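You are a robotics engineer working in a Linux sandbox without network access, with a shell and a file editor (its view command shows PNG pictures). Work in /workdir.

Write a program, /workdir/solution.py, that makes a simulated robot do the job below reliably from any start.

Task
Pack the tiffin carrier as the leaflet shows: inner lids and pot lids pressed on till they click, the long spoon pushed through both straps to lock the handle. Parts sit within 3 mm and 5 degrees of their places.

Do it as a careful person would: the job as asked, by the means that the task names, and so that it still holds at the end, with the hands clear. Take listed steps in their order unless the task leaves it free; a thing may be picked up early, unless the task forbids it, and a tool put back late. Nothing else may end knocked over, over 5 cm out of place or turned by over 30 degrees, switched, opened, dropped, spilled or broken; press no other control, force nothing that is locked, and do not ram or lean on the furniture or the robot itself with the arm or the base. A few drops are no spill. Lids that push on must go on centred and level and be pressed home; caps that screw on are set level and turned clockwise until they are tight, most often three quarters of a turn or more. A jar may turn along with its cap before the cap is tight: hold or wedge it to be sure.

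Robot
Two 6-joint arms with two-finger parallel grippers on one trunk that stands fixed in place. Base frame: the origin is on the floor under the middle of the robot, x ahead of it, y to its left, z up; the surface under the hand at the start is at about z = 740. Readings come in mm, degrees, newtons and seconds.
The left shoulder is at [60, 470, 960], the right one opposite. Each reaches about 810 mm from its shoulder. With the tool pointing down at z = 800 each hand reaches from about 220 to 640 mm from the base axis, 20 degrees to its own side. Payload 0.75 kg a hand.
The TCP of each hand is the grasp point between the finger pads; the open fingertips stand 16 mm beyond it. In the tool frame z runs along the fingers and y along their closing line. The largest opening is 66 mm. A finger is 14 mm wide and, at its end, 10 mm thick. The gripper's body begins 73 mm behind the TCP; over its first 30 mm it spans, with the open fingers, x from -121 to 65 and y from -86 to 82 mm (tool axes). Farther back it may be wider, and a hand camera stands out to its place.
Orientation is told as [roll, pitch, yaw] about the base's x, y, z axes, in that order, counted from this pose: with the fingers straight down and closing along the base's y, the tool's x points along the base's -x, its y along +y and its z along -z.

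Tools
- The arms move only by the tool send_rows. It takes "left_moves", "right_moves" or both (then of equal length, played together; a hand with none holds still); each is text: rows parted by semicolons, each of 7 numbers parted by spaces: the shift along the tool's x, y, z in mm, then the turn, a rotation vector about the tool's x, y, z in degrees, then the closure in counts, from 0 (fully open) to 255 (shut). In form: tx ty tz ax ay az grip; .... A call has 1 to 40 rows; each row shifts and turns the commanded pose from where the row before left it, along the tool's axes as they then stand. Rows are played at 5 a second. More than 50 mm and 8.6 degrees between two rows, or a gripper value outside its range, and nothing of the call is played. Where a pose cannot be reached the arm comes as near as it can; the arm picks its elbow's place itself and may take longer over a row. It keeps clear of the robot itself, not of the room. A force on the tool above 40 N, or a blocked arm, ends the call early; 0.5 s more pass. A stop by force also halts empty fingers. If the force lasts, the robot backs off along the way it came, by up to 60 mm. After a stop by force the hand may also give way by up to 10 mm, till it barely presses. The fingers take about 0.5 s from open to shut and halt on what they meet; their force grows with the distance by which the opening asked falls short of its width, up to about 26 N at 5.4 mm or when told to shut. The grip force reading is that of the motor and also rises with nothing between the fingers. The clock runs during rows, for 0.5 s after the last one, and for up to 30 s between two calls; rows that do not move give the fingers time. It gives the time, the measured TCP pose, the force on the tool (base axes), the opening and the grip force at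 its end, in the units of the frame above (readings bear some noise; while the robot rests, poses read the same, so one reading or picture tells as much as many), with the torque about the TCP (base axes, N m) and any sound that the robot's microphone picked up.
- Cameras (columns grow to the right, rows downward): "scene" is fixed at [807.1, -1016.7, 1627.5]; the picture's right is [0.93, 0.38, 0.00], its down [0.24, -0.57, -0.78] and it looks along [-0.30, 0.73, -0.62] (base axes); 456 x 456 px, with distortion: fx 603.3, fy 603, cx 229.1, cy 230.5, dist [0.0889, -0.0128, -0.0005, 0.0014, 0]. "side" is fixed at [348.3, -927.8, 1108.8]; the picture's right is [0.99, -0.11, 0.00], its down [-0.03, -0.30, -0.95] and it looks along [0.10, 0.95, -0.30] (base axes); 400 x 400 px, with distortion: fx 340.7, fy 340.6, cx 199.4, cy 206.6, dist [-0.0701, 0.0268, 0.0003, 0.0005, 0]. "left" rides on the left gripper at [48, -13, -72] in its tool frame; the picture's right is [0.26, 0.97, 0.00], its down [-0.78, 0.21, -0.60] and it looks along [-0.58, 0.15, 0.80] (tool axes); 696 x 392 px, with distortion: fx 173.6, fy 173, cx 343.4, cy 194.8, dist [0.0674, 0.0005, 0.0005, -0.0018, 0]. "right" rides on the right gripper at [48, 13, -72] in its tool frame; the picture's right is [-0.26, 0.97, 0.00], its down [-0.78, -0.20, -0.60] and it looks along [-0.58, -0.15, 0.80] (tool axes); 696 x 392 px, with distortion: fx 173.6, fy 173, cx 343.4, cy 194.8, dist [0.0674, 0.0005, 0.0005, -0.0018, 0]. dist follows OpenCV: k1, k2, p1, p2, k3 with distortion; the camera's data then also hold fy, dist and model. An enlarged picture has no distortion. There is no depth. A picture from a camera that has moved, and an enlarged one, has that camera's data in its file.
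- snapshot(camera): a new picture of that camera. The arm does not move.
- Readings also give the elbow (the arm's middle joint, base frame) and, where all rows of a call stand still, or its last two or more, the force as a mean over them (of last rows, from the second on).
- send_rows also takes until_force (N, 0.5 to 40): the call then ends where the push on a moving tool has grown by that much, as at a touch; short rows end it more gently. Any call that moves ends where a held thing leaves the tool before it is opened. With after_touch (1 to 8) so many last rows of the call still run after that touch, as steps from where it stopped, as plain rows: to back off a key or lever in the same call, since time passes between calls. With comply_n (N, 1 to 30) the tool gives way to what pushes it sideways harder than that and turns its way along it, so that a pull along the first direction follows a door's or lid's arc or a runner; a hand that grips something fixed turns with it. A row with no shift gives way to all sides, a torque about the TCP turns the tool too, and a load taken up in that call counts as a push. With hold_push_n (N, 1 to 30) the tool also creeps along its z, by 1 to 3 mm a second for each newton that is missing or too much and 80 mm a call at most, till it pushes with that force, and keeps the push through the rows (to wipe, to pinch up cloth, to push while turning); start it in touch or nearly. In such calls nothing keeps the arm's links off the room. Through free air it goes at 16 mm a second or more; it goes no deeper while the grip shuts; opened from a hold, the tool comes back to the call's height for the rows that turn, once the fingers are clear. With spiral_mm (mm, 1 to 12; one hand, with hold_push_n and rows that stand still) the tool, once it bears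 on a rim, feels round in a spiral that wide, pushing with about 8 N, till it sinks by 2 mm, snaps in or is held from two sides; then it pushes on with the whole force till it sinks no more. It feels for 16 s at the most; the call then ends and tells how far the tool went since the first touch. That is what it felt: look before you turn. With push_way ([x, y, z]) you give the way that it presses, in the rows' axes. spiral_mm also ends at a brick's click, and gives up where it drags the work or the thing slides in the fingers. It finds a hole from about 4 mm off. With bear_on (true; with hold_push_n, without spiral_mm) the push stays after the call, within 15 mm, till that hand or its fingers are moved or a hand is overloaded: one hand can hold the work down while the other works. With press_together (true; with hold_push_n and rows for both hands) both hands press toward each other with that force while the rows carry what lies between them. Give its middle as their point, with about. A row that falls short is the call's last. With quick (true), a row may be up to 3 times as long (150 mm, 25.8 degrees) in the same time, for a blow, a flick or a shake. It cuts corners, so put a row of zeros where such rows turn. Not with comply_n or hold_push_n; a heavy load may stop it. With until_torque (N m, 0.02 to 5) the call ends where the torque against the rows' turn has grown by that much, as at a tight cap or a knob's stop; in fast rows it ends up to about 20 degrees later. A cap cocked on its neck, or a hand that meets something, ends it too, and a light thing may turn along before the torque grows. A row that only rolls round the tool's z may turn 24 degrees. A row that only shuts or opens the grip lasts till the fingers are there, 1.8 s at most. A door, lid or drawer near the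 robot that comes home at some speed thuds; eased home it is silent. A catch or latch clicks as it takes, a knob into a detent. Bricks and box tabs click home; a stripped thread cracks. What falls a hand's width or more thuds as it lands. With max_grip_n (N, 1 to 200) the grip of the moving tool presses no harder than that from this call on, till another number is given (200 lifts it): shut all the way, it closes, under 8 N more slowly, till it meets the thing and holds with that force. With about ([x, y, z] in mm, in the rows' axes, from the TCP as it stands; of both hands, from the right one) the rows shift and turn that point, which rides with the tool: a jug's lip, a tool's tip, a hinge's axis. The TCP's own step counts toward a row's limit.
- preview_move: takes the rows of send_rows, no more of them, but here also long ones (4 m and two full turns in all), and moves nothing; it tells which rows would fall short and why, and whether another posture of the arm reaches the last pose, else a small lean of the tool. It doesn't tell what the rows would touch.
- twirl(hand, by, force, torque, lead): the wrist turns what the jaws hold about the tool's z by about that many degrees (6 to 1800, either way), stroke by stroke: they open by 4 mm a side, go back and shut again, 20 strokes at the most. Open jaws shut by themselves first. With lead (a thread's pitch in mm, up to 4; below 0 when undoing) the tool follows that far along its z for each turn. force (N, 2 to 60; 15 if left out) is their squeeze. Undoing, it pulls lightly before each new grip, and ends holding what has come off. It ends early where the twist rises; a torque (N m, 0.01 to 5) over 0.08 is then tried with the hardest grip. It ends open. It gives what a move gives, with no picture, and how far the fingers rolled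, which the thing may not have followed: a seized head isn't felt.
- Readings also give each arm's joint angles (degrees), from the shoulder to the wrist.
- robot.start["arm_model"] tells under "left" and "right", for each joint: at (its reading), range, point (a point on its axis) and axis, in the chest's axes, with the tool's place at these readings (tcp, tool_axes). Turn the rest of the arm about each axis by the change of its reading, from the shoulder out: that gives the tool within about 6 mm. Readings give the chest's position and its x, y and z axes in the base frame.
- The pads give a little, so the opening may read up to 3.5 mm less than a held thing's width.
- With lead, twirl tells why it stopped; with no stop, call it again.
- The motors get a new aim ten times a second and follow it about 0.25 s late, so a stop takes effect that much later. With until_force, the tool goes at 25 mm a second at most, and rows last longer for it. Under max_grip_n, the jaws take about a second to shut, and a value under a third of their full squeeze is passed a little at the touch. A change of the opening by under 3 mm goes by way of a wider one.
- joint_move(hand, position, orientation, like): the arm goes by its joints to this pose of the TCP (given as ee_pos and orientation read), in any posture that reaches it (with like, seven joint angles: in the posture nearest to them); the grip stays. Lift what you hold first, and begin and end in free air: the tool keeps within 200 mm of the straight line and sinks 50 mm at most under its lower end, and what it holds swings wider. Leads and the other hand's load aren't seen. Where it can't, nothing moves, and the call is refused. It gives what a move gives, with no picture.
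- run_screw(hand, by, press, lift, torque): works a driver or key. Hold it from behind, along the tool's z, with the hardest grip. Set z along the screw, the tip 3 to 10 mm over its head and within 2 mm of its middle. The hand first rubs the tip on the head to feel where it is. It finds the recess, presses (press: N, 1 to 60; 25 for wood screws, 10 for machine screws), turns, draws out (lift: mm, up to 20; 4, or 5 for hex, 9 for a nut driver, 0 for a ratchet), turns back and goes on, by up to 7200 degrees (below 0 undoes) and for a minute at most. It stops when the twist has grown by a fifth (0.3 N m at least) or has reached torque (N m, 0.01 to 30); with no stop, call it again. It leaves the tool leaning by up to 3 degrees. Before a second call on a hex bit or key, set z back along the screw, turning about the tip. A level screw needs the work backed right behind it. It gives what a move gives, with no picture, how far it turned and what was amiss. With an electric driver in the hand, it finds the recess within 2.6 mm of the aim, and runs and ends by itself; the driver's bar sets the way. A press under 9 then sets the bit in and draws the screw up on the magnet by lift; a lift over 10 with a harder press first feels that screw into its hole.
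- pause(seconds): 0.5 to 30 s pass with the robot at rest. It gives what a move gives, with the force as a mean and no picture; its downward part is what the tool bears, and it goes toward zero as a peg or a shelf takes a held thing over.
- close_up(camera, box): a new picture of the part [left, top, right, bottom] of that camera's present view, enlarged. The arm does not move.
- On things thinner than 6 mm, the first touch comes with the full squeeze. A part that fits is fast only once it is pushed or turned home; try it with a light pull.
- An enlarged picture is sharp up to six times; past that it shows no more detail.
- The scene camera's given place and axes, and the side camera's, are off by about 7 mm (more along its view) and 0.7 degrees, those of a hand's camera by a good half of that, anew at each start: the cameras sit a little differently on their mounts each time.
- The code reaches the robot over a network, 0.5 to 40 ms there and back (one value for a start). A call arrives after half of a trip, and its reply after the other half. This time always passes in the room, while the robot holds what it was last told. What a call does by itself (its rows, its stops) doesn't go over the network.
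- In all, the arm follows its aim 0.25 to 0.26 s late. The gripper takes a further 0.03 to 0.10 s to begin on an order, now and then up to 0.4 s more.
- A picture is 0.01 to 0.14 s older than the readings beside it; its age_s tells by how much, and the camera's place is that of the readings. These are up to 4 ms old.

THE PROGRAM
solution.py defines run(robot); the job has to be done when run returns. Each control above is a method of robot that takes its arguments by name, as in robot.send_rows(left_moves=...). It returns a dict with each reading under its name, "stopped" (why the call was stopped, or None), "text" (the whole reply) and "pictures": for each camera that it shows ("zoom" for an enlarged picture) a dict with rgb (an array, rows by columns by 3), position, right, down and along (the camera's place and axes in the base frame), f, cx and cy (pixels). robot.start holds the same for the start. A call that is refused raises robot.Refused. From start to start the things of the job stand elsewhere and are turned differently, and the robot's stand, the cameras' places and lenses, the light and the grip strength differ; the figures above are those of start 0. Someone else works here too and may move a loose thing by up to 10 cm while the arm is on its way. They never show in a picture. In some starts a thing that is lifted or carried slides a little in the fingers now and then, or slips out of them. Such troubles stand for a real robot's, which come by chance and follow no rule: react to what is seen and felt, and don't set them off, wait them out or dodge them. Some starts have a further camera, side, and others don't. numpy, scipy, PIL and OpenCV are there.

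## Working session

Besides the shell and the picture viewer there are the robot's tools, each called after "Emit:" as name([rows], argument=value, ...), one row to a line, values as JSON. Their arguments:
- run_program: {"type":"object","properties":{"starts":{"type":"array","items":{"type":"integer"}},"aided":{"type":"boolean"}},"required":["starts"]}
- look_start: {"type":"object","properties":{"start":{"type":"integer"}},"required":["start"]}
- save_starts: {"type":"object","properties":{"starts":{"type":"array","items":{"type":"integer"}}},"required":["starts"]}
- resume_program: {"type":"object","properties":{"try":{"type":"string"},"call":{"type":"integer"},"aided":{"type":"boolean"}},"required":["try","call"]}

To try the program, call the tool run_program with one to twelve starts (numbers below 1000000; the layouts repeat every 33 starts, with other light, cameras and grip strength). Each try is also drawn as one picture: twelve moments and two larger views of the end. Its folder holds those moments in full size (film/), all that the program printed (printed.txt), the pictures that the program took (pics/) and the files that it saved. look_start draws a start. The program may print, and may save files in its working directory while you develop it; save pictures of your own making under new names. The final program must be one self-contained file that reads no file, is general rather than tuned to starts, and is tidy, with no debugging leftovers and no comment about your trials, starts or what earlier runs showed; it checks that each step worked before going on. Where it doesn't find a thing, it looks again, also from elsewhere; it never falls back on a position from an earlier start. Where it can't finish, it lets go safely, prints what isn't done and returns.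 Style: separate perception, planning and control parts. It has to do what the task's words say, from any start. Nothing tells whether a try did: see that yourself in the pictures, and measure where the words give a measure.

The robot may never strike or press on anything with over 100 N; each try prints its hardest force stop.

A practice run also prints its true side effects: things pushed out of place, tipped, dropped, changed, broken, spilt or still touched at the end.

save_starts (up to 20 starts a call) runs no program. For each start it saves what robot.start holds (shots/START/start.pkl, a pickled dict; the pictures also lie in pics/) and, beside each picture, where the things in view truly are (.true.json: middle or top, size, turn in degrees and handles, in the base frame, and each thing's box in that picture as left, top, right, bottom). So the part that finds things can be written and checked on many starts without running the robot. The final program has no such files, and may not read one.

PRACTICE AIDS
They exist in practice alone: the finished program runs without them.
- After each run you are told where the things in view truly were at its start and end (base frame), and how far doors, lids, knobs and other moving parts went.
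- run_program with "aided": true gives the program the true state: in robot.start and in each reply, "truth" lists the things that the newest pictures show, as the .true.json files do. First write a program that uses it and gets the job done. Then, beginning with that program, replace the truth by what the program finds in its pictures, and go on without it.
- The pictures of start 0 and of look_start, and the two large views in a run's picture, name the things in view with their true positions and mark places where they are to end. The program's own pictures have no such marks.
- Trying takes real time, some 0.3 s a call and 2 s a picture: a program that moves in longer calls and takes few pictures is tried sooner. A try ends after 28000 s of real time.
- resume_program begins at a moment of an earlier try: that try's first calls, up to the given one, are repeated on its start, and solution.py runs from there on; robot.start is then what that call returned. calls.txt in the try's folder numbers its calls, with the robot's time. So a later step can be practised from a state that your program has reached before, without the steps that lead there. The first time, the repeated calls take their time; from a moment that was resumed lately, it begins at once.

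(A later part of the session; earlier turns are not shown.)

```bash
cd /workdir; cat src/f_control.py; sed -n 1,200p src/g_job.py
```

```text
# ======================================================================================
# Control: one arm
# ======================================================================================

class Mishap(Exception):
    """Something did not go as planned."""


class NoWay(Mishap):
    """No clear way was found, and nothing has moved."""


class Link:
    """The robot, with its newest readings and the sounds since they were last cleared."""

    def __init__(self, robot):
        self.robot, self.readings, self.sounds = robot, robot.start, ""

    def play(self, side, rows):
        try:
            self.readings = self.robot.send_rows(**{side + "_moves": ";".join(rows)})
        except self.robot.Refused as refusal:
            raise Mishap(f"a move was refused ({refusal})")
        self.sounds += str(self.readings.get("heard") or "")
        return self.readings["stopped"]

    def picture(self, camera, place, points=None):
        """A picture from a camera that has a pose, enlarged on some points as far as they allow."""
        lens = self.robot.start["pictures"][camera]
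        size = np.array(lens["rgb"].shape[1::-1])
        seen = apply(inv(place), np.zeros((0, 3)) if points is None else points)
        seen = seen[(seen[:, 2] > 20) & (np.abs(seen[:, :2]) < 0.45 * size / lens["f"] * seen[:, 2:]).all(1)]
        low, high = np.zeros(2), size
        if len(seen):
            matrix = np.array([[lens["f"], 0, lens["cx"]], [0, lens["fy"], lens["cy"]], [0, 0, 1]])
            pixels = cv2.projectPoints(seen, np.zeros(3), np.zeros(3), matrix, np.array(lens["dist"], float))[0][:, 0]
            margin = 6 + 14 * lens["f"] / np.median(seen[:, 2])
            half = size / 2 * np.clip(((np.ptp(pixels, axis=0) + margin) / size).max(), 1 / 6, 1)
            middle = np.clip((pixels.min(0) + pixels.max(0)) / 2, half, size - half)
            low, high = middle - half, middle + half
        return self.robot.close_up(camera=camera, box=[int(edge) for edge in (*low, *high)])["pictures"]["zoom"]

    def tool(self, side):
        attitude = Rotation.from_euler("xyz", self.readings[side + "_orientation"], degrees=True).as_matrix()
        return pose(attitude @ DOWN[:3, :3], self.readings[side + "_ee_pos"])


def paced(keys, speed):
    """One pose a row along a path, at no more than `speed` mm a row, and slowly at its ends and corners."""
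    poses = densify(keys, 1.0, rad(0.3))
    steps = np.diff(poses[:, :3, 3], axis=0)
    turns = np.arccos(np.clip((np.einsum("nij,nij->n", poses[1:, :3, :3], poses[:-1, :3, :3]) - 1) / 2, -1, 1))
    lengths = np.maximum(np.maximum(norm(steps, axis=1), 280 * turns), 1e-6)
    along = np.r_[0, np.cumsum(lengths)]
    limits = np.full(len(along), float(speed))
    limits[[0, -1]] = min(4, speed)
    real = np.nonzero(norm(steps, axis=1) > 0.05)[0]
    kinks = norm(np.diff(unit(steps[real]), axis=0), axis=1)
    limits[real[1:]] = np.clip(6 / (kinks + 1e-6), min(4, speed), speed)
    speeds = np.sqrt((limits**2 + 14 * np.abs(along[:, None] - along)).min(1))
    times = np.r_[0, np.cumsum(2 * lengths / (speeds[1:] + speeds[:-1]))]
    count = max(1, int(np.ceil(times[-1] - 0.01)))
    return poses[np.minimum(np.searchsorted(times, np.arange(1, count + 1) * times[-1] / count - 1e-9), len(times) - 1)]


class Arm:
    """Moves one hand to true poses, making up for its soft joints' sag and play, and takes its pictures."""
    PLAY = rad([0.15, 0.7, 0.45, 0.15, 0.2, 0.15])
    STIFFNESS = deg([2000, 4500, 2300, 900, 1200, 300])

    def __init__(self, link, side):
        self.link, self.side = link, side
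        self.model = ArmModel(side, inv(link.tool(side)) @ camera_pose(link.robot.start["pictures"][side]))
        self.command, self.sag, self.lead, self.closure = self.joints, np.zeros(6), np.zeros(6), 0
        self.aimed = self.joints

    @property
    def joints(self):
        return inverse(self.side, self.link.tool(self.side))

    @property
    def pose(self):
        return self.model.tool(self.joints)

    @property
    def width(self):
        return self.link.readings[self.side + "_grip_width"]

    def send(self, commands):
        poses = forward(self.side, np.array([self.command, *commands]))
        steps = [untwist(inv(A) @ B) for A, B in zip(poses[:-1], poses[1:])]
        rows = [" ".join(f"{v:.4f}" for v in (*step[:3], *deg(step[3:]))) + f" {self.closure}" for step in steps]
        for first in range(0, len(rows), 40):
            stopped = self.link.play(self.side, rows[first:first + 40])
            if stopped:
                self.command = self.aimed = self.joints
                raise Mishap(stopped)
            self.command = commands[min(first + 40, len(rows)) - 1]

    def drive(self, path):
        """Runs through joint angles, leading each joint by its play in the way that it turns."""
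        commands = []
        for q in path:
            change = q - self.aimed
            self.lead = self.lead + np.clip(np.abs(change) / rad(0.12), 0, 1) * (np.sign(change) * self.PLAY - self.lead)
            self.aimed = q
            commands.append(q + self.lead + self.sag)
        self.send(commands)

    def move(self, *poses, speed=32):
        """Moves through free air, and learns from where the hand ends how the joints sag."""
        self.aimed = begun = self.joints
        self.lead = np.clip(self.command - begun - self.sag, -self.PLAY, self.PLAY)
        self.sag = self.command - begun - self.lead
        self.drive(self.model.joints(paced([self.pose, *poses], speed)))
        turned = np.abs(self.joints - begun)
        gain = np.select([turned > rad(3), turned > rad(0.15)], [0.8, 0.4], 0.25)
        self.sag = self.sag + gain * (self.aimed - self.joints)

    def glide(self, goal, way, distances):
        """Closes in on a pose by short moves, each of which mends the sideways error of the last."""
        for distance in distances:
            self.move(shift(*way * distance) @ goal, speed=4)

    def bear(self, goal, force=0.0):
        """Goes to a pose while in touch with something, and bears down on it with a force (N)."""
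        q = self.model.joints(goal)
        aim = q - force * jacobian(self.side, q, goal[:3, 3])[2] / self.STIFFNESS
        size = separation(forward(self.side, aim), forward(self.side, self.aimed))[0]
        self.drive(np.linspace(self.aimed, aim, int(size / 2.5) + 2)[1:])

    def sink(self, goal, height):
        """Goes down to a pose from a height over it, unless the hand is held up; returns the height that is left."""
        for aim in np.arange(height, -6, -6):
            self.bear(shift(z=aim) @ goal)
            if self.pose[2, 3] - goal[2, 3] > aim + 5:
                break
        return self.pose[2, 3] - goal[2, 3]

    def grip(self, opening):
        self.closure = int(round(np.interp(opening, [0, 10, 17, 33, 49, 66], [255, 220, 190, 128, 64, 0])))
        self.send([self.command])

    def snap(self, points=None):
        return self.link.picture(self.side, self.pose @ self.model.mount(), points)

    def look(self, points=None):
        return View(self.snap(points), self.model, max(self.width, 0))


# ======================================================================================
# Control: the job
# ======================================================================================

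# The right hand's x, y, z, heading, tilt and lean (degrees); the left hand mirrors them.
PARKED = (310, -375, 1140, 65, 46, 0)
LOOKOUTS = [(320, -420, 1060, 0, 10, 0), (430, -430, 1060, 75, 20, 0), (520, -330, 1060, 60, 10, -15),
            (420, -170, 1060, 70, 25, 0), (330, -150, 1060, 0, 25, 0), (400, -200, 1060, -60, 0, 0),
            (500, -380, 1060, -40, 0, 20), (290, -330, 1080, 20, 0, -15)]
WIDE_OPEN = 66.0
ATTEMPTS = 9
# Where to try again, in the frame's axes, when a thing doesn't go in.
NUDGES = np.array([(0, 0), (0, 0), (1.5, 0.8), (-1.5, -0.8), (-0.8, 1.5), (0.8, -1.5)])


def lookout(side, x, y, z, heading, tilt, lean):
    mirror = 1 if side == "right" else -1
    return shift(x, mirror * y, z) @ tool(*rad([mirror * heading, tilt, mirror * lean]))


class Hold:
    """A thing in a hand; `inside` is its pose in the tool's axes."""

    def __init__(self, arm, thing, grasp):
        self.arm, self.thing, self.grasp = arm, thing, grasp
        self.inside, self.taken_from = inv(arm.pose) @ thing.pose, thing.pose

    @property
    def firm(self):
        return max(0.8, self.grasp.width - 5) < self.arm.width < self.grasp.width + 3.5

    @property
    def pose(self):
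        return self.arm.pose @ self.inside

    def cloud(self):
        return apply(self.pose, self.thing.shape.cloud)

    def check(self):
        if not self.firm:
            raise Mishap(f"the {self.thing.name} is not in the fingers")

    def see(self, table, views, watches=(), play=1.0):
        """Brings the pose in the hand up to date; `play` tells how much it may have changed."""
        hand, spread = views[-1].tool(), np.repeat([1.5 * min(play, 1), 2 * play], 3)
        self.thing.pose = hand @ self.inside
        table.see(views, self.thing, spread, inv(self.inside)[:3, 3], watches)
        self.inside = inv(hand) @ self.thing.pose

    def aim(self, seat, planned):
        """The tool's pose that has the thing on a seat, turned as in a planned pose of the tool."""
        turned = planned @ self.inside
        if self.thing.shape.turns:
            goal = min(seat @ self.thing.shape.symmetries(), key=lambda T: separation(T, turned)[1])
        else:
            goal = at(levelled(turned, seat), seat[:3, 3])
        return goal @ inv(self.inside)


class Job:
    def __init__(self, robot):
        self.link = Link(robot)
        self.arms = {side: Arm(self.link, side) for side in SHOULDER}
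        self.steps, self.tried = leaflet(), []
        self.table = self.scene = self.hold = None
        self.way_out = {side: [] for side in SHOULDER}

    @property
    def step(self):
        return self.steps[0]

    @property
    def seat(self):
        return seat_of(self.step, self.table.things)

    @property
    def vessel(self):
        return called(self.table.things, self.step.closes)

    # ---- getting about ----

    def room(self):
        return Room([thing for thing in self.table.things if not (self.hold and thing is self.hold.thing)], self.table.board)

    def leave(self, arm):
        """Takes a hand back along the way by which it came close to something."""
        poses, self.way_out[arm.side] = self.way_out[arm.side], []
        if poses:
            arm.move(*poses, speed=12)

    def travel(self, arm, goal):
        self.leave(arm)
        load = (self.hold.thing.shape, self.hold.inside) if self.hold and self.hold.arm is arm else None
        poses = Router(self.room(), arm.side, arm.pose, goal, max(arm.width, 0), load).route()
        if poses is None:
            raise NoWay(f"there is no clear way for the {arm.side} hand")
        arm.move(*poses, speed=24 if load else 34)

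    def park(self, arm):
        """Takes a hand out of the way, to where it watches the carrier."""
        parked = lookout(arm.side, *PARKED)
        self.leave(arm)
        try:
            if separation(arm.pose, parked)[0] > 30:
                self.travel(arm, parked)
        except NoWay:
            arm.move(shift(z=60) @ arm.pose, speed=6)
            self.travel(arm, parked)

    def take_hand(self, side):
        for arm in self.arms.values():
            if arm.side != side:
                self.park(arm)
        return self.arms[side]

    # ---- looking round ----

    def look_round(self, variant):
        """Pictures from high above the table; each variant takes them from other places."""
        views, aside = [], np.array([(0, 0, 0, 0, 0, 0), (25, 20, 0, 20, 0, 0), (15, -10, 0, -20, 5, 0)][variant])
        aside[2] = 40 * (self.step.kind in ("handle", "spoon"))
        for side in self.arms:
            arm, pictures, mounts = self.take_hand(side), [], []
            self.park(arm)
            arm.grip(WIDE_OPEN)
            for place in LOOKOUTS:
                arm.move(lookout(side, *(place + aside)))
                pictures.append(arm.snap())
                mounts.append(untwist(inv(self.link.tool(side) @ arm.model.told_mount) @ camera_pose(pictures[-1])))
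            if self.table is None:
                arm.model.told_mount = arm.model.told_mount @ twist(np.median(mounts, axis=0))
            arm.move(lookout(side, *PARKED))
            views += [View(picture, arm.model, WIDE_OPEN) for picture in pictures]
        return views

    def survey(self):
        """Finds everything, looking again from elsewhere while something is missing."""
        views, first = [], self.table is None
        for variant in range(3):
            views = views[-2 * len(LOOKOUTS):] + self.look_round(variant)
            if first:
                board = calibrate(views)
                self.table = Table(board.pose())
            missing = ["board"] if first and board.agreement < 0.55 else self.table.take_stock(views, self.step)
            if not missing:
                break
        if first and "board" not in missing:
            self.table.refine(views)
            picture = self.link.picture("scene", np.eye(4))
            self.scene = self.table.locate(Watch(picture, camera_pose(picture), views[-1:], doubt=3))
        return missing

    def watch(self, view, thing):
        """The idle hand's and the scene camera's pictures of a thing at the carrier, and of the hand that took a view of it."""
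        idle, = (arm for arm in self.arms.values() if arm.model is not view.model)
        straps = self.table.frame.cloud()
        points = np.r_[thing.cloud(), straps[straps[:, 2] > self.seat[2, 3] - 110]]
        picture = idle.snap(points)
        views = [view, View(picture, idle.model, idle.width)]
        return [Watch(picture, views[1].camera(), views), Watch(self.link.picture("scene", self.scene, points), self.scene, views)]

    def sight_carrier(self, views, thing, all_round=False):
        """Brings the carrier's pose up to date without the help of a thing at hand, or of a pot that moves with it.

        Returns the watches that show the carrier, if they are asked for or the hand's own views fail.
        """
        table, apart = self.table, [thing, *[self.vessel] * (thing.kind == "pot lid")]
        if not all_round and not table.see_carrier(views, *apart).absent:
            return []
        watches = [watch for watch in self.watch(views[-1], thing) if table.lines_up(watch, thing)]
        before = table.frame.pose
        if table.see_carrier(views, *apart).absent and not watches:
            raise Mishap("the carrier is not where it was")
        for watch in watches:
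            watch.move(table.frame.pose @ inv(before))
        return watches

    # ---- taking and putting down ----

    def approach(self, thing, plan):
        """Brings the open hand close to a thing and looks at it; returns the tool's pose for the grasp in the thing's axes."""
        arm, grasp, table = self.take_hand(plan.side), plan.grasp, self.table
        held_as, way = inv(thing.pose) @ plan.pick, plan.pick_way
        self.leave(arm)
        arm.grip(grasp.free_at + 3 if thing.packed else grasp.open_to)
        self.travel(arm, shift(*way[0]) @ plan.pick)
        self.way_out[arm.side] = [arm.pose]
        lean = 0.5 if lean_of(thing.pose) < rad(2) or thing.kind == "spoon" else 3.0
        views, leeway = [], thing.shape.leeway(4, 2, lean, 2)
        if thing.packed:
            self.sight_carrier([arm.look()], thing)
        else:
            if len(self.tried) == 1 and table.gone(arm.look(), thing.place, 150):
                raise Mishap("something has been moved")
            views.append(arm.look(thing.cloud()))
            if table.see(views, thing, leeway).absent:
                raise Mishap(f"the {thing.name} is not where it was")
        closer = shifted((thing.pose @ held_as)[None], [*(w for w in way[1:-1] if norm(w) > 32), 30 * unit(way[-2])])[0]
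```

```bash
cd /workdir; sed -n 201,520p src/g_job.py
```

```text
        self.way_out[arm.side] = [*closer[::-1], *self.way_out[arm.side]]
        arm.move(*closer, speed=10)
        if not thing.packed and not table.see([*views, arm.look(thing.cloud())], thing, leeway).found:
            raise Mishap(f"the {thing.name} is not where it was")
        return held_as

    def pick(self, thing, plan, held_as):
        arm = self.arms[plan.side]
        arm.glide(thing.pose @ held_as, unit(plan.pick_way[-2]), (22, 14, 8, 4, 0))
        arm.grip(0)
        self.hold = Hold(arm, thing, plan.grasp)
        self.hold.check()

    def lift(self):
        """Lifts the held thing a little; if it then hangs askew, it is set back. Tells whether it is still held."""
        hold, arm = self.hold, self.hold.arm
        begun, grasped = arm.pose, hold.inside
        self.way_out[arm.side] = [shift(z=LIFT) @ begun]
        for height, speed in ((14, 4), (LIFT, 8)):
            arm.move(shift(z=height) @ begun, speed=speed)
            hold.check()
        hold.see(self.table, [arm.look(hold.cloud())], play=2)
        if lean_of(inv(grasped) @ hold.inside) > rad(11 + 4 * (len(self.tried) - 1)):
            arm.move(begun, speed=6)
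            self.release(hold.taken_from)
            return False
        self.way_out[arm.side] = []
        return True

    def carry(self, seat, ways, plan):
        """Carries the held thing to the start of a way to its seat; returns the tool's pose there and the way."""
        hold, arm = self.hold, self.hold.arm
        options = place_options(self.room(), arm.side, seat, hold.thing, inv(hold.inside), hold.grasp.free_at, ways)
        best = np.argmax(options.ratings - 0.5 * np.abs(inverse(arm.side, options.poses)[:, 5] - arm.joints[5]))
        place, way = options.poses[best], options.ways[best]
        if options.ratings[best] < UNREACHABLE / 2:
            place, way = hold.aim(seat, plan.place), plan.place_way
        self.travel(arm, shift(*way[0]) @ place)
        hold.check()
        self.way_out[arm.side] = [arm.pose]
        return place, way

    def release(self, seat=None):
        """Opens the fingers; what they held then lies level with the seat, if it has one."""
        hold, self.hold = self.hold, None
        if seat is not None:
            hold.thing.pose = settled(hold.pose, seat)
        hold.arm.grip(hold.grasp.free_at)

    def put_down(self, spot, plan):
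        hold, arm = self.hold, self.hold.arm
        place, way = self.carry(spot, [FROM_ABOVE], plan)
        hold.see(self.table, [arm.look(hold.cloud())])
        place = hold.aim(spot, place)
        arm.move(shift(z=12) @ place, speed=10)
        arm.glide(place, UP, (8, 4))
        arm.bear(place, 4)
        self.release(spot)
        self.leave(arm)

    # ---- packing ----

    def align(self, place, all_round=False, play=1.0):
        """Looks at the held thing and the carrier; returns the tool's pose that seats the thing."""
        hold, arm, table, vessel = self.hold, self.hold.arm, self.table, self.vessel
        hold.check()
        hold.thing.pose = hold.pose
        views = [arm.look(), arm.look(np.r_[hold.cloud(), apply(self.seat, hold.thing.shape.cloud)])]
        hold.see(table, views, self.sight_carrier(views, hold.thing, all_round), play)
        if vessel and not vessel.closed:
            table.see(views, vessel, vessel.shape.leeway(1.5, 0.3, 0.2, 0))
        return hold.aim(self.seat, place)

    def enter(self, place, way):
        """Brings the held thing in between the straps, till it is over its seat."""
        arm, over = self.hold.arm, way[0][2] * UP
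        near = over + 35 * unit(way[0] - over)
        if self.step.kind != "handle":
            arm.move(shift(*near) @ place, speed=12)
            place = self.align(place)
            arm.move(shift(*near) @ place)
        self.way_out[arm.side] = [shift(*over) @ place, shift(*way[0]) @ place]
        arm.move(shift(*over) @ place, speed=4)
        return place

    def lower(self, place, way):
        """Lowers the held thing onto its seat; where it doesn't go in, the hand rises and tries a little aside."""
        arm = self.hold.arm
        closing = self.vessel is not None and not self.vessel.closed
        put = self.slip_on if self.step.kind == "handle" else self.press_home if closing else self.set_down
        hover = 11 + (STRAP_TOP - self.step.seat[2, 3] if self.step.kind == "handle" else 4)
        for nudge in NUDGES:
            self.way_out[arm.side] = [shift(z=way[0][2]) @ place, shift(*way[0]) @ place]
            if arm.pose[2, 3] < place[2, 3] + hover - 4:
                arm.move(at(arm.pose, [*arm.pose[:2, 3], place[2, 3] + hover]), speed=4)
            arm.move(shift(z=hover) @ place, speed=6)
            place = self.align(place, all_round=True)
            if put(shift(*self.table.frame.pose[:3, :2] @ nudge) @ place):
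                return
        raise Mishap(f"the {self.step.name} doesn't go in")

    def set_down(self, goal):
        """Sets the held thing down, again while it lands beside the goal; tells whether it got all the way down."""
        hold, arm, aim = self.hold, self.hold.arm, goal
        for again in range(4):
            if again:
                arm.move(shift(z=13) @ aim, speed=4)
            arm.glide(aim, UP, (10, 7, 4))
            arm.bear(aim, 2.5)
            miss = (hold.pose - goal @ hold.inside)[:3, 3]
            if norm(miss[:2]) < 0.9:
                break
            aim = shift(*np.clip(-0.4 * miss[:2], -1, 1)) @ aim
        hold.check()
        return miss[2] < 7

    def press_home(self, goal):
        """Presses ever harder on the held lid; tells whether it clicked. A pot that was pushed aside is set right."""
        arm, self.link.sounds = self.hold.arm, ""
        try:
            arm.glide(goal, UP, (11, 8, 5))
            for force in (5, 9, 13, 17):
                if "snap" not in self.link.sounds:
                    arm.bear(goal, force)
        finally:
            self.vessel.closed = "snap" in self.link.sounds
        arm.bear(goal, 2)
        if self.vessel.closed and self.step.kind == "pot lid":
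            goal = self.align(goal)
            if norm((arm.pose - goal)[:2, 3]) > 1.2:
                arm.move(shift(z=13) @ arm.pose, speed=4)
                self.set_down(self.align(goal))
        return self.vessel.closed

    def slip_on(self, goal):
        """Lowers the handle over the straps; tells whether it got down. While it rests on them, it is drawn lightly to and fro."""
        arm, top, along = self.hold.arm, STRAP_TOP - self.step.seat[2, 3], self.table.frame.pose[:3, 0]
        arm.glide(goal, UP, top + np.array([8, 5, 2.5]))
        for sweep in (0, 0, 1.5, 3, 1.5, 0, -1.5, -3, -4.5, -2, 0, 2, 4.5):
            arm.bear(shift(*sweep * along + (top - 6) * UP) @ goal)
            if arm.pose[2, 3] < goal[2, 3] + top - 3.5:
                break
        return arm.sink(shift(*sweep * along / 2) @ goal, top - 9) < 7

    def thread(self, place, way):
        """Pushes the spoon through the straps, aiming anew before each hole and checking that it went through."""
        arm, back = self.hold.arm, unit(way[0])
        self.way_out[arm.side] = [shift(*way[0]) @ place]
        for strap in (STRAP_AT, -STRAP_AT):
            if (arm.pose - place)[:3, 3] @ back > strap - SPOON_HOME - SPOON_TIP - 6:
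                place = self.pierce(place, back, strap)
        arm.glide(shift(z=-1) @ place, back, (2.5, 0))
        self.way_out[arm.side] = [shift(z=60) @ place]

    def pierce(self, place, back, strap):
        """Passes the spoon's tip through the hole of the strap that stands so far from the frame's middle.

        Between the straps the shaft shows badly, so there its pose in the hand is only looked at again after a miss.
        """
        arm, touch = self.hold.arm, strap + 1.5 - SPOON_HOME - SPOON_TIP
        for again, nudge in enumerate(1.5 * NUDGES):
            arm.move(shift(*back * (touch + 20)) @ place, speed=6)
            arm.glide(place, back, [touch + 15])
            place = self.align(place, all_round=True, play=1 if again or strap > 0 else 0)
            if self.slides_in(shift(*self.table.frame.pose[:3, 1:3] @ nudge + back * touch) @ place, back):
                return place
        raise Mishap("the spoon doesn't go through the strap")

    def slides_in(self, touching, back):
        """Moves the spoon on past the pose in which it would touch a strap, unless the carrier gives way or holds it up."""
        arm, spoon, handle = self.hold.arm, self.hold.thing, called(self.table.things, "handle")
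        before, marks = self.watch(arm.look(), spoon), apply(handle.pose, handle.shape.edges[:, :3])
        for distances in ((12, 9, 6, 2), (-2, -6), (-11,)):
            arm.glide(touching, back, distances)
            held_up = (arm.pose - touching)[:3, 3] @ back - distances[-1]
            if max(held_up - 1, 0) + gone_along(before, self.watch(arm.look(), spoon), marks, -back) > 2.7:
                return False
        return True

    def insert(self, plan, again):
        """Brings the held thing to its seat, or sets it there again, and lets go of it."""
        thing, way = self.hold.thing, plan.pick_way
        if again:
            place = self.hold.aim(self.seat, plan.pick)
        else:
            place, way = self.carry(self.seat, entry_ways(self.step, self.table.frame.pose), plan)
            place = self.align(place, all_round=self.step.kind == "spoon")
        if self.step.kind == "spoon":
            self.thread(place, way)
        else:
            self.lower(place if again else self.enter(place, way), way)
        thing.name, thing.packed = self.step.name, True
        self.release(self.seat)

    def sits(self, thing, arm):
        """Looks at the step's thing on the carrier; tells whether it sits as it should, the more leniently the more was tried."""
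        table, vessel = self.table, self.vessel
        closed = vessel is not None and vessel.closed
        views, leeway = [arm.look(), arm.look(thing.cloud())], thing.shape.leeway(3, *((0.7, 0.3) if closed else (2, 2)), 2)
        shown = table.see(views, thing, leeway, watches=self.sight_carrier(views, thing, all_round=True)).found
        if closed and thing.kind == "inner lid":
            thing.pose = settled(vessel.pose, self.seat)
            return True
        if not shown:
            raise Mishap(f"the {thing.name} does not show on the carrier")
        off = inv(self.seat) @ thing.pose
        if abs(off[2, 3]) > 5 or (lean_of(off) > rad(3.5) and thing.kind != "spoon"):
            return False
        if thing.kind != "handle":
            thing.pose = settled(thing.pose, self.seat)
        if closed:
            vessel.pose = settled(thing.pose, vessel.pose)
        slack = {"handle": 4.5, "spoon": 2.3}.get(thing.kind, 1.8) + 0.3 * (len(self.tried) - 1)
        return norm(off[:2, 3]) < slack and closed == (vessel is not None)

    def attempt(self):
        """Brings the step's thing one transfer nearer to its seat; tells whether it sits there."""
        step, things, board = self.step, self.table.things, self.table.board
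        thing = called(things, step.name) or thing_for(step, things)
        if thing is None:
            raise Mishap(f"the {step.name} was not found")
        transfer = (not thing.packed and clearing(things, board, self.steps)) or transfer_for(step, thing, things, board, self.tried)
        thing, plan = transfer.thing, transfer.plan
        if plan.side is None:
            raise Mishap(f"no hand can bring the {step.name} to its place")
        self.tried.append((plan.side, plan.grasp))
        arm, held_as = self.arms[plan.side], self.approach(thing, plan)
        if thing.packed and self.sits(thing, arm):
            return True
        again, thing.packed = thing.packed, False
        self.pick(thing, plan, held_as)
        if not again and not self.lift():
            return False
        if transfer.spot is not None:
            self.put_down(transfer.spot, plan)
            self.tried.pop()
            return False
        self.insert(plan, again)
        arm.move(self.way_out[arm.side].pop(0), speed=8)
        return self.sits(thing, arm)

    # ---- setbacks and the whole ----

    def set_free(self, seat):
        """Lowers the held thing straight down till it is borne, and opens the fingers."""
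        hold = self.hold
        height = hold.pose[2, 3] - seat[2, 3]
        hold.arm.sink(shift(z=-height) @ hold.arm.pose, height)
        self.release(seat)

    def put_aside(self):
        """Puts the held thing on the first safe spot to which there is a way."""
        hold = self.hold
        self.leave(hold.arm)
        hold.thing.pose = hold.pose
        planner = Planner(self.table.things, self.table.board, hold.thing)
        for transfer in planner.safe_spots(hold.arm.side, hold.grasp, hold.arm.pose, hold.taken_from[:3, 3]):
            with suppress(NoWay):
                return self.put_down(transfer.spot, transfer.plan)
        raise Mishap(f"there is no free spot for the {hold.thing.name}")

    def let_go(self):
        """Puts down what is still held, on its seat if it is there already, and takes the hands out of the way."""
        hold = self.hold
        if hold and not hold.firm:
            self.release()
        elif hold and (separation(hold.pose, self.seat)[0] < 8 or (self.vessel and self.vessel.closed)):
            hold.thing.name, hold.thing.packed = self.step.name, True
            self.set_free(self.seat)
        elif hold:
            self.put_aside()
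        for arm in self.arms.values():
            self.park(arm)

    def pack(self):
        """Does the step at hand; after a mishap it puts down what it holds and looks round anew."""
        lost, self.tried = False, []
        for _ in range(ATTEMPTS):
            try:
                if lost:
                    self.let_go()
                    self.survey()
                    lost = False
                if self.attempt():
                    return True
            except Exception as mishap:
                print(f"{self.step.name}: {mishap}")
                lost = True
        return False

    def withdraw(self):
        """Ends with the hands empty and clear."""
        for last_resort in (False, False, True):
            try:
                if last_resort and self.hold:
                    self.set_free(self.table.board)
                return self.let_go()
            except Exception as mishap:
                print(mishap)

    def run(self):
        for arm in self.arms.values():
            arm.move(at(arm.pose, [*arm.pose[:2, 3], 1075]), lookout(arm.side, *PARKED))
        missing = self.survey()
        if {"board", "frame"} & set(missing):
            raise Mishap("not found: " + ", ".join(missing))
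        while self.steps and self.pack():
            self.steps.pop(0)
        self.withdraw()


def run(robot):
    job = Job(robot)
    try:
        job.run()
    except Exception as mishap:
        print(mishap)
    print("Not packed: " + ", ".join(step.name for step in job.steps) if job.steps else "The carrier is packed.")
```

```bash
cd /workdir; cat src/c_perception.py
```

```text
# ======================================================================================
# Perception: models' edges fitted to the hand cameras' pictures
# ======================================================================================

def camera_pose(picture):
    u, _, v = np.linalg.svd(np.transpose([picture["right"], picture["down"], picture["along"]]))
    return pose(u @ v, picture["position"])


class Unknown:
    """Some numbers to be fitted: their present values and how far off zero they may be."""

    def __init__(self, spread):
        self.spread = np.array(spread, float)
        self.error = np.zeros(len(spread))


class ArmModel(Unknown):
    """Where a hand and its camera truly are, given the motors' readings.

    The errors are those of the joints' zeros, of the arm's foot and of the camera's mount.
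    The tool is reckoned between the fingertips, which lie a little beside the wrist's axis.
    """
    BESIDE = shift(3.3, 0.7)

    def __init__(self, side, told_mount):
        super().__init__(np.r_[rad([0.7, 0.7, 0.7, 3, 3, 3]), [5, 5, 5], [4, 4, 4], rad([0.5, 0.5, 0.5])])
        self.side, self.told_mount = side, told_mount

    def tool(self, q):
        return shift(*self.error[6:9]) @ forward(self.side, q + self.error[:6]) @ self.BESIDE

    def joints(self, T):
        return inverse(self.side, within_reach(self.side, shift(*-self.error[6:9]) @ T @ inv(self.BESIDE))) - self.error[:6]

    def mount(self):
        return shift(*self.error[9:12]) @ inv(self.BESIDE) @ self.told_mount @ twist(np.r_[0, 0, 0, self.error[12:]])

    def joints_in(self, picture):
        return inverse(self.side, camera_pose(picture) @ inv(self.told_mount))


class View:
    """An undistorted picture from a hand's camera."""

    def __init__(self, picture, model, opening):
        self.model, self.opening, self.hand = model, opening, finger_hulls(round(opening))
        self.q = model.joints_in(picture)
        self.read(picture)

    def read(self, picture):
        self.f, self.middle = picture["f"], np.array([picture["cx"], picture["cy"]])
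        lab = cv2.cvtColor(np.asarray(picture["rgb"], np.float32) / 255, cv2.COLOR_RGB2Lab)
        self.lab = cv2.GaussianBlur(lab, (0, 0), 0.6)
        self.size = np.array(lab.shape[1::-1])

    def tool(self):
        return self.model.tool(self.q)

    def mount(self):
        return self.model.mount()

    def camera(self):
        return self.tool() @ self.mount()

    def limbs(self):
        """The corners of the convex parts of the arm that took the picture."""
        tool_pose, side = self.tool(), self.model.side
        knuckles = np.array([wrist_of(tool_pose), elbow_of(side, self.q), SHOULDER[side]])[:, None] + box(*[[-35, 35]] * 3)
        return [*(apply(tool_pose, hull.corners) for hull in (*self.hand, *body_hulls(side))),
                *(np.r_[a, b] for a, b in zip(knuckles[:-1], knuckles[1:]))]

    def pixels(self, points):
        """Pixels of points given in the camera's axes."""
        return points[..., :2] / np.maximum(points[..., 2:], 1) * self.f + self.middle

    def colours(self, pixels):
        return cv2.remap(self.lab, pixels.astype(np.float32), None, cv2.INTER_LINEAR, borderMode=cv2.BORDER_REPLICATE)

    def free(self):
        """A mask of the picture without the fingers."""
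        mask = np.ones(self.lab.shape[:2], np.uint8)
        for hull in self.hand:
            corners = apply(inv(self.mount()), hull.corners)
            points = np.linspace(corners[:, None], corners[None], 8).reshape(-1, 3)
            cv2.fillConvexPoly(mask, cv2.convexHull(self.pixels(points[points[:, 2] > 5]).astype(np.int32)), 0)
        return mask

    def shows(self, points, others=(), own=()):
        """Which points (camera's axes) are in the picture, and not behind the hand or a (shape, pose) body."""
        pixels = self.pixels(points)
        shown = (points[:, 2] > 15) & ((pixels > 3) & (pixels < self.size - 4)).all(1)
        blockers = [(shape.hulls, inv(T), 1.2, 6) for shape, T in others] + [(shape.hulls, inv(T), -0.8, 6) for shape, T in own]
        for hulls, from_camera, swell, short in [(self.hand, self.mount(), 1.0, 0), *blockers]:
            for hull in hulls:
                shown[shown] = ~hull.hides(from_camera[:3, 3], apply(from_camera, points[shown]), swell, short)
        return shown


class Watch(View):
    """A picture from afar of the hand that took the first of some views; their arms hide things in it.

    Its model is how far off its camera is for that hand.
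    """

    def __init__(self, picture, camera, views, doubt=1.0):
        self.model = Unknown(doubt * np.r_[5, 5, 8, rad([0.3, 0.3, 0.3])])
        self.working = views[0].tool()
        self.told_mount = inv(self.working) @ camera
        limbs = [Hull(apply(inv(self.working), corners)) for view in views for corners in view.limbs()]
        self.hand = [limb for limb in limbs if limb.distance(self.told_mount[:3, 3]) > 12]
        self.read(picture)

    def tool(self):
        return self.working

    def mount(self):
        return self.told_mount @ twist(self.model.error)

    def move(self, change):
        """Moves the camera along with what it was fitted to."""
        self.told_mount = inv(self.working) @ change @ self.working @ self.told_mount


class Target(Unknown):
    """A rigid group of (shape, pose) parts. With a parent, it rides on that target and starts in its axes."""

    def __init__(self, parts, start, spread, pivot=(0, 0, 0), parent=None):
        super().__init__(np.r_[spread[:3], rad(spread[3:])])
        self.parts, self.start, self.parent = parts, start, parent
        self.to_pivot, self.from_pivot = shift(*pivot), shift(*np.negative(pivot))
        self.seen = self.agreement = 0.0

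    def pose(self):
        own = self.start @ self.to_pivot @ twist(self.error) @ self.from_pivot
        return self.parent.pose() @ own if self.parent else own

    def in_camera(self, view):
        return inv(view.camera()) @ self.pose()

    def bodies(self, view):
        T = self.in_camera(view)
        return [(shape, T @ part) for shape, part in self.parts]

    def edges(self, view, others):
        """The edges that show past other bodies: points, tangents and outward ways in the camera's axes, and looks.

        Where an edge lies against another body it is left out.
        """
        own = self.bodies(view)
        parts = [silhouette(shape.edges, T) for shape, T in own]
        rows, owners = np.concatenate(parts), np.repeat(np.arange(len(own)), [len(part) for part in parts])
        shown = view.shows(rows[:, :3], others, own)
        for k, (shape, T) in enumerate([*own, *others]):
            for hull in shape.hulls:
                shown[shown] = (owners[shown] == k) | (np.abs(hull.distance(apply(inv(T), rows[shown, :3]))) > 2.0)
        return rows[shown]

    @property
    def support(self):
        return self.seen * self.agreement

    @property
    def found(self):
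        return self.seen >= 20 and self.agreement > 0.6

    @property
    def absent(self):
        return self.seen >= 40 and self.agreement < 0.45


class Fingers(Target):
    """The fingertips, whose place in the picture tells how the camera sits on the hand."""

    def __init__(self):
        super().__init__([], np.eye(4), np.zeros(6))

    def in_camera(self, view):
        return inv(view.mount())

    def edges(self, view, others):
        return silhouette(finger_edges(view.opening), self.in_camera(view))


def silhouette(edges, T):
    """Of a shape's edges, those that part a face seen from a face turned away, as the camera has them."""
    eye = inv(T)[:3, 3] - edges[:, :3]
    edges = edges[(edges[:, 3:6] * eye).sum(1) * (edges[:, 6:9] * eye).sum(1) < 0]
    one, other = edges[:, 3:6] @ T[:3, :3].T, edges[:, 6:9] @ T[:3, :3].T
    return np.c_[apply(T, edges[:, :3]), unit(np.cross(one, other)), unit(one + other), edges[:, 9]]


FINEST_MM, FINEST_PIXELS = 0.3, 0.5
OUTWARD_CHANGE = {DARK: [1, 0, 0], GREEN: [0, 1, 0], BLUE: [0, 0, 1]}


def edge_strengths(profiles, looks):
    """How much each place on the colour profiles looks like the edge that is sought there."""
    change = profiles[:, 8:-4] - profiles[:, 4:-8]
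    strength = norm(change, axis=2)
    for look, way in OUTWARD_CHANGE.items():
        strength[looks == look] = change[looks == look] @ way
    light = cv2.blur(profiles[..., 0], (3, 1))
    sides = light[:, :-12], light[:, 12:]
    bright = light[:, 6:-6] - 0.7 * np.maximum(*sides) - 0.3 * np.minimum(*sides)
    strength[looks == BEAD] = 1.5 * bright[looks == BEAD]
    return strength


class Match:
    """Where a target's edges may truly lie in a view, and how the unknowns would move them.

    Distances count in steps across the edge, each the finest that the picture and the models allow.
    """

    def __init__(self, view, target, others, unknowns, reach=None):
        edges = target.edges(view, others)
        across = np.cross(edges[:, 3:6], unit(edges[:, :3]))
        edges = edges[norm(across, axis=1) > 0.12]
        points, pixels = edges[:, :3], view.pixels(edges[:, :3])
        along = unit(view.pixels(points + 0.1 * edges[:, 3:6]) - pixels)
        normal = along[:, ::-1] * [-1, 1]
        normal *= np.sign((normal * (view.pixels(points + 0.1 * edges[:, 6:9]) - pixels)).sum(1, keepdims=True))
        gradient = np.c_[normal, -(normal * points[:, :2]).sum(1) / points[:, 2]] * view.f / points[:, 2:]
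        step = np.maximum(FINEST_PIXELS, FINEST_MM * norm(gradient, axis=1))[:, None]
        self.rates = self.differentiate(view, target, unknowns, points, gradient / step)
        self.target, self.view, self.pixels, self.count = target, view, pixels, len(points)
        if reach is None:
            spread = np.concatenate([unknown.spread for unknown in unknowns])
            reach = min(2.5 * norm(self.rates * spread, axis=1).max(initial=0) + 4, 90)
        offsets = np.arange(-int(reach) - 7, int(reach) + 8)
        self.offsets, self.strengths = np.zeros((2, self.count, 6))
        if self.count:
            lines = pixels[:, None] + offsets[:, None] * (step * normal)[:, None]
            profiles = sum(view.colours(lines + k * (step * along)[:, None]) for k in (-2.5, 0, 2.5)) / 3
            self.pick_peaks(edge_strengths(profiles, edges[:, 9]), offsets[7:-7])

    @staticmethod
    def differentiate(view, target, unknowns, points, gradient):
        back = inv(target.in_camera(view))
        columns = []
        for unknown in unknowns:
            for k, spread in enumerate(unknown.spread):
                if unknown in (target, target.parent, view.model):
                    unknown.error[k] += 1e-5
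                    moved = apply(target.in_camera(view) @ back, points)
                    unknown.error[k] -= 1e-5
                    columns.append(((moved - points) * gradient).sum(1) / 1e-5)
                else:
                    columns.append(np.zeros(len(points)))
        return np.transpose(columns)

    def pick_peaks(self, strength, offsets):
        before, here, after = strength[:, :-2], strength[:, 1:-1], strength[:, 2:]
        peaks = np.where((here > before) & (here >= after), np.maximum(here - 1.5, 0), 0)
        exact = offsets + 0.5 * (after - before) / np.maximum(2 * here - before - after, 1e-3)
        best = np.argsort(-peaks, axis=1)[:, :6]
        peaks = np.take_along_axis(peaks, best, 1)
        self.offsets, self.strengths = np.take_along_axis(exact, best, 1) * (peaks > 0), peaks / (peaks + 5)


def stack(matches):
    return [np.concatenate([getattr(m, name) for m in matches]) for name in ("rates", "offsets", "strengths")]


def scatter_search(rates, offsets, strengths, spread):
    """The change of the unknowns that lays most edges on peaks, by ever finer random trials."""
    random = np.random.default_rng(0)
    keep = random.permutation(len(rates))[:160]
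    rates, offsets, strengths = (a[keep].astype(np.float32) for a in (rates * spread, offsets, strengths))
    stiffness = rates.T.astype(float) @ rates / len(rates)
    trials = 1.2 * random.normal(size=(1500, len(spread)))
    for width in np.geomspace(max(np.sqrt(np.trace(stiffness)) / 4, 1.5), 1.2, 4):
        misses = (trials.astype(np.float32) @ rates.T)[..., None] - offsets
        score = (strengths / (1 + (misses / width)**2)).max(2).mean(1) - 0.004 * (trials**2).sum(1)
        best = trials[np.argsort(-score)[:25]]
        jitter = np.linalg.cholesky(inv(8 * stiffness / width**2 + 3 * np.eye(len(spread))))
        trials = np.r_[best, np.repeat(best, 16, axis=0) + random.normal(size=(400, len(spread))) @ jitter.T]
    return best[0] * spread


def pull_to_peaks(rates, offsets, strengths, spread, error, widths):
    """The change of the unknowns that draws the edges onto the peaks near them, and its covariance."""
    rates, change = rates * spread, np.zeros(len(spread))
    for width in widths:
        misses = offsets - (rates @ change)[:, None]
        pulls = strengths**2 * np.exp(-0.5 * (misses / width)**2)
        pulls /= (pulls.sum(1, keepdims=True) + 0.08) * max(width, 3.0)**2
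        stiffness = rates.T @ (rates * pulls.sum(1)[:, None]) + np.eye(len(spread))
        change += np.linalg.solve(stiffness, rates.T @ (pulls * misses).sum(1) - change - error / (spread + 1e-9))
    return change * spread, inv(stiffness) * np.outer(spread, spread)


def fit(views, targets, others=(), unknowns=None, widths=(3, 2, 1.5), search=True):
    """Fits the targets (or other unknowns) to the views; `others` are targets that only hide things.

    Each target is told how many edge points were `seen` and what share of them found `agreement`.
    """
    unknowns = unknowns or targets

    def match(chosen, free, reach):
        matches = []
        for view in views:
            bodies = [(owner, body) for owner in [*targets, *others] for body in owner.bodies(view)]
            matches += [Match(view, target, [body for owner, body in bodies if owner is not target], free, reach)
                        for target in chosen]
        return matches

    for unknown in unknowns if search else ():
        rates, offsets, strengths = stack(match([unknown] if unknown in targets else targets, [unknown], None))
        if len(rates) > 8:
            unknown.error += scatter_search(rates, offsets, strengths, unknown.spread)
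    for width in widths:
        matches = match(targets, unknowns, 2.5 * width + 3)
        spread, error = (np.concatenate([getattr(u, name) for u in unknowns]) for name in ("spread", "error"))
        change, covariance = pull_to_peaks(*stack(matches), spread, error, [width] * 6)
        ends = np.cumsum([len(unknown.spread) for unknown in unknowns])[:-1]
        for unknown, part, doubt in zip(unknowns, np.split(change, ends), np.split(np.sqrt(np.diag(covariance)), ends)):
            unknown.error, unknown.doubt = unknown.error + part, doubt
    for target in targets:
        rates, offsets, strengths = stack([m for m in matches if m.target is target])
        near = np.abs(offsets - (rates @ change)[:, None]) < 2.0
        target.seen, target.agreement = len(rates), (near & (strengths > 0.25)).any(1).sum() / max(len(rates), 1)
    return matches
```

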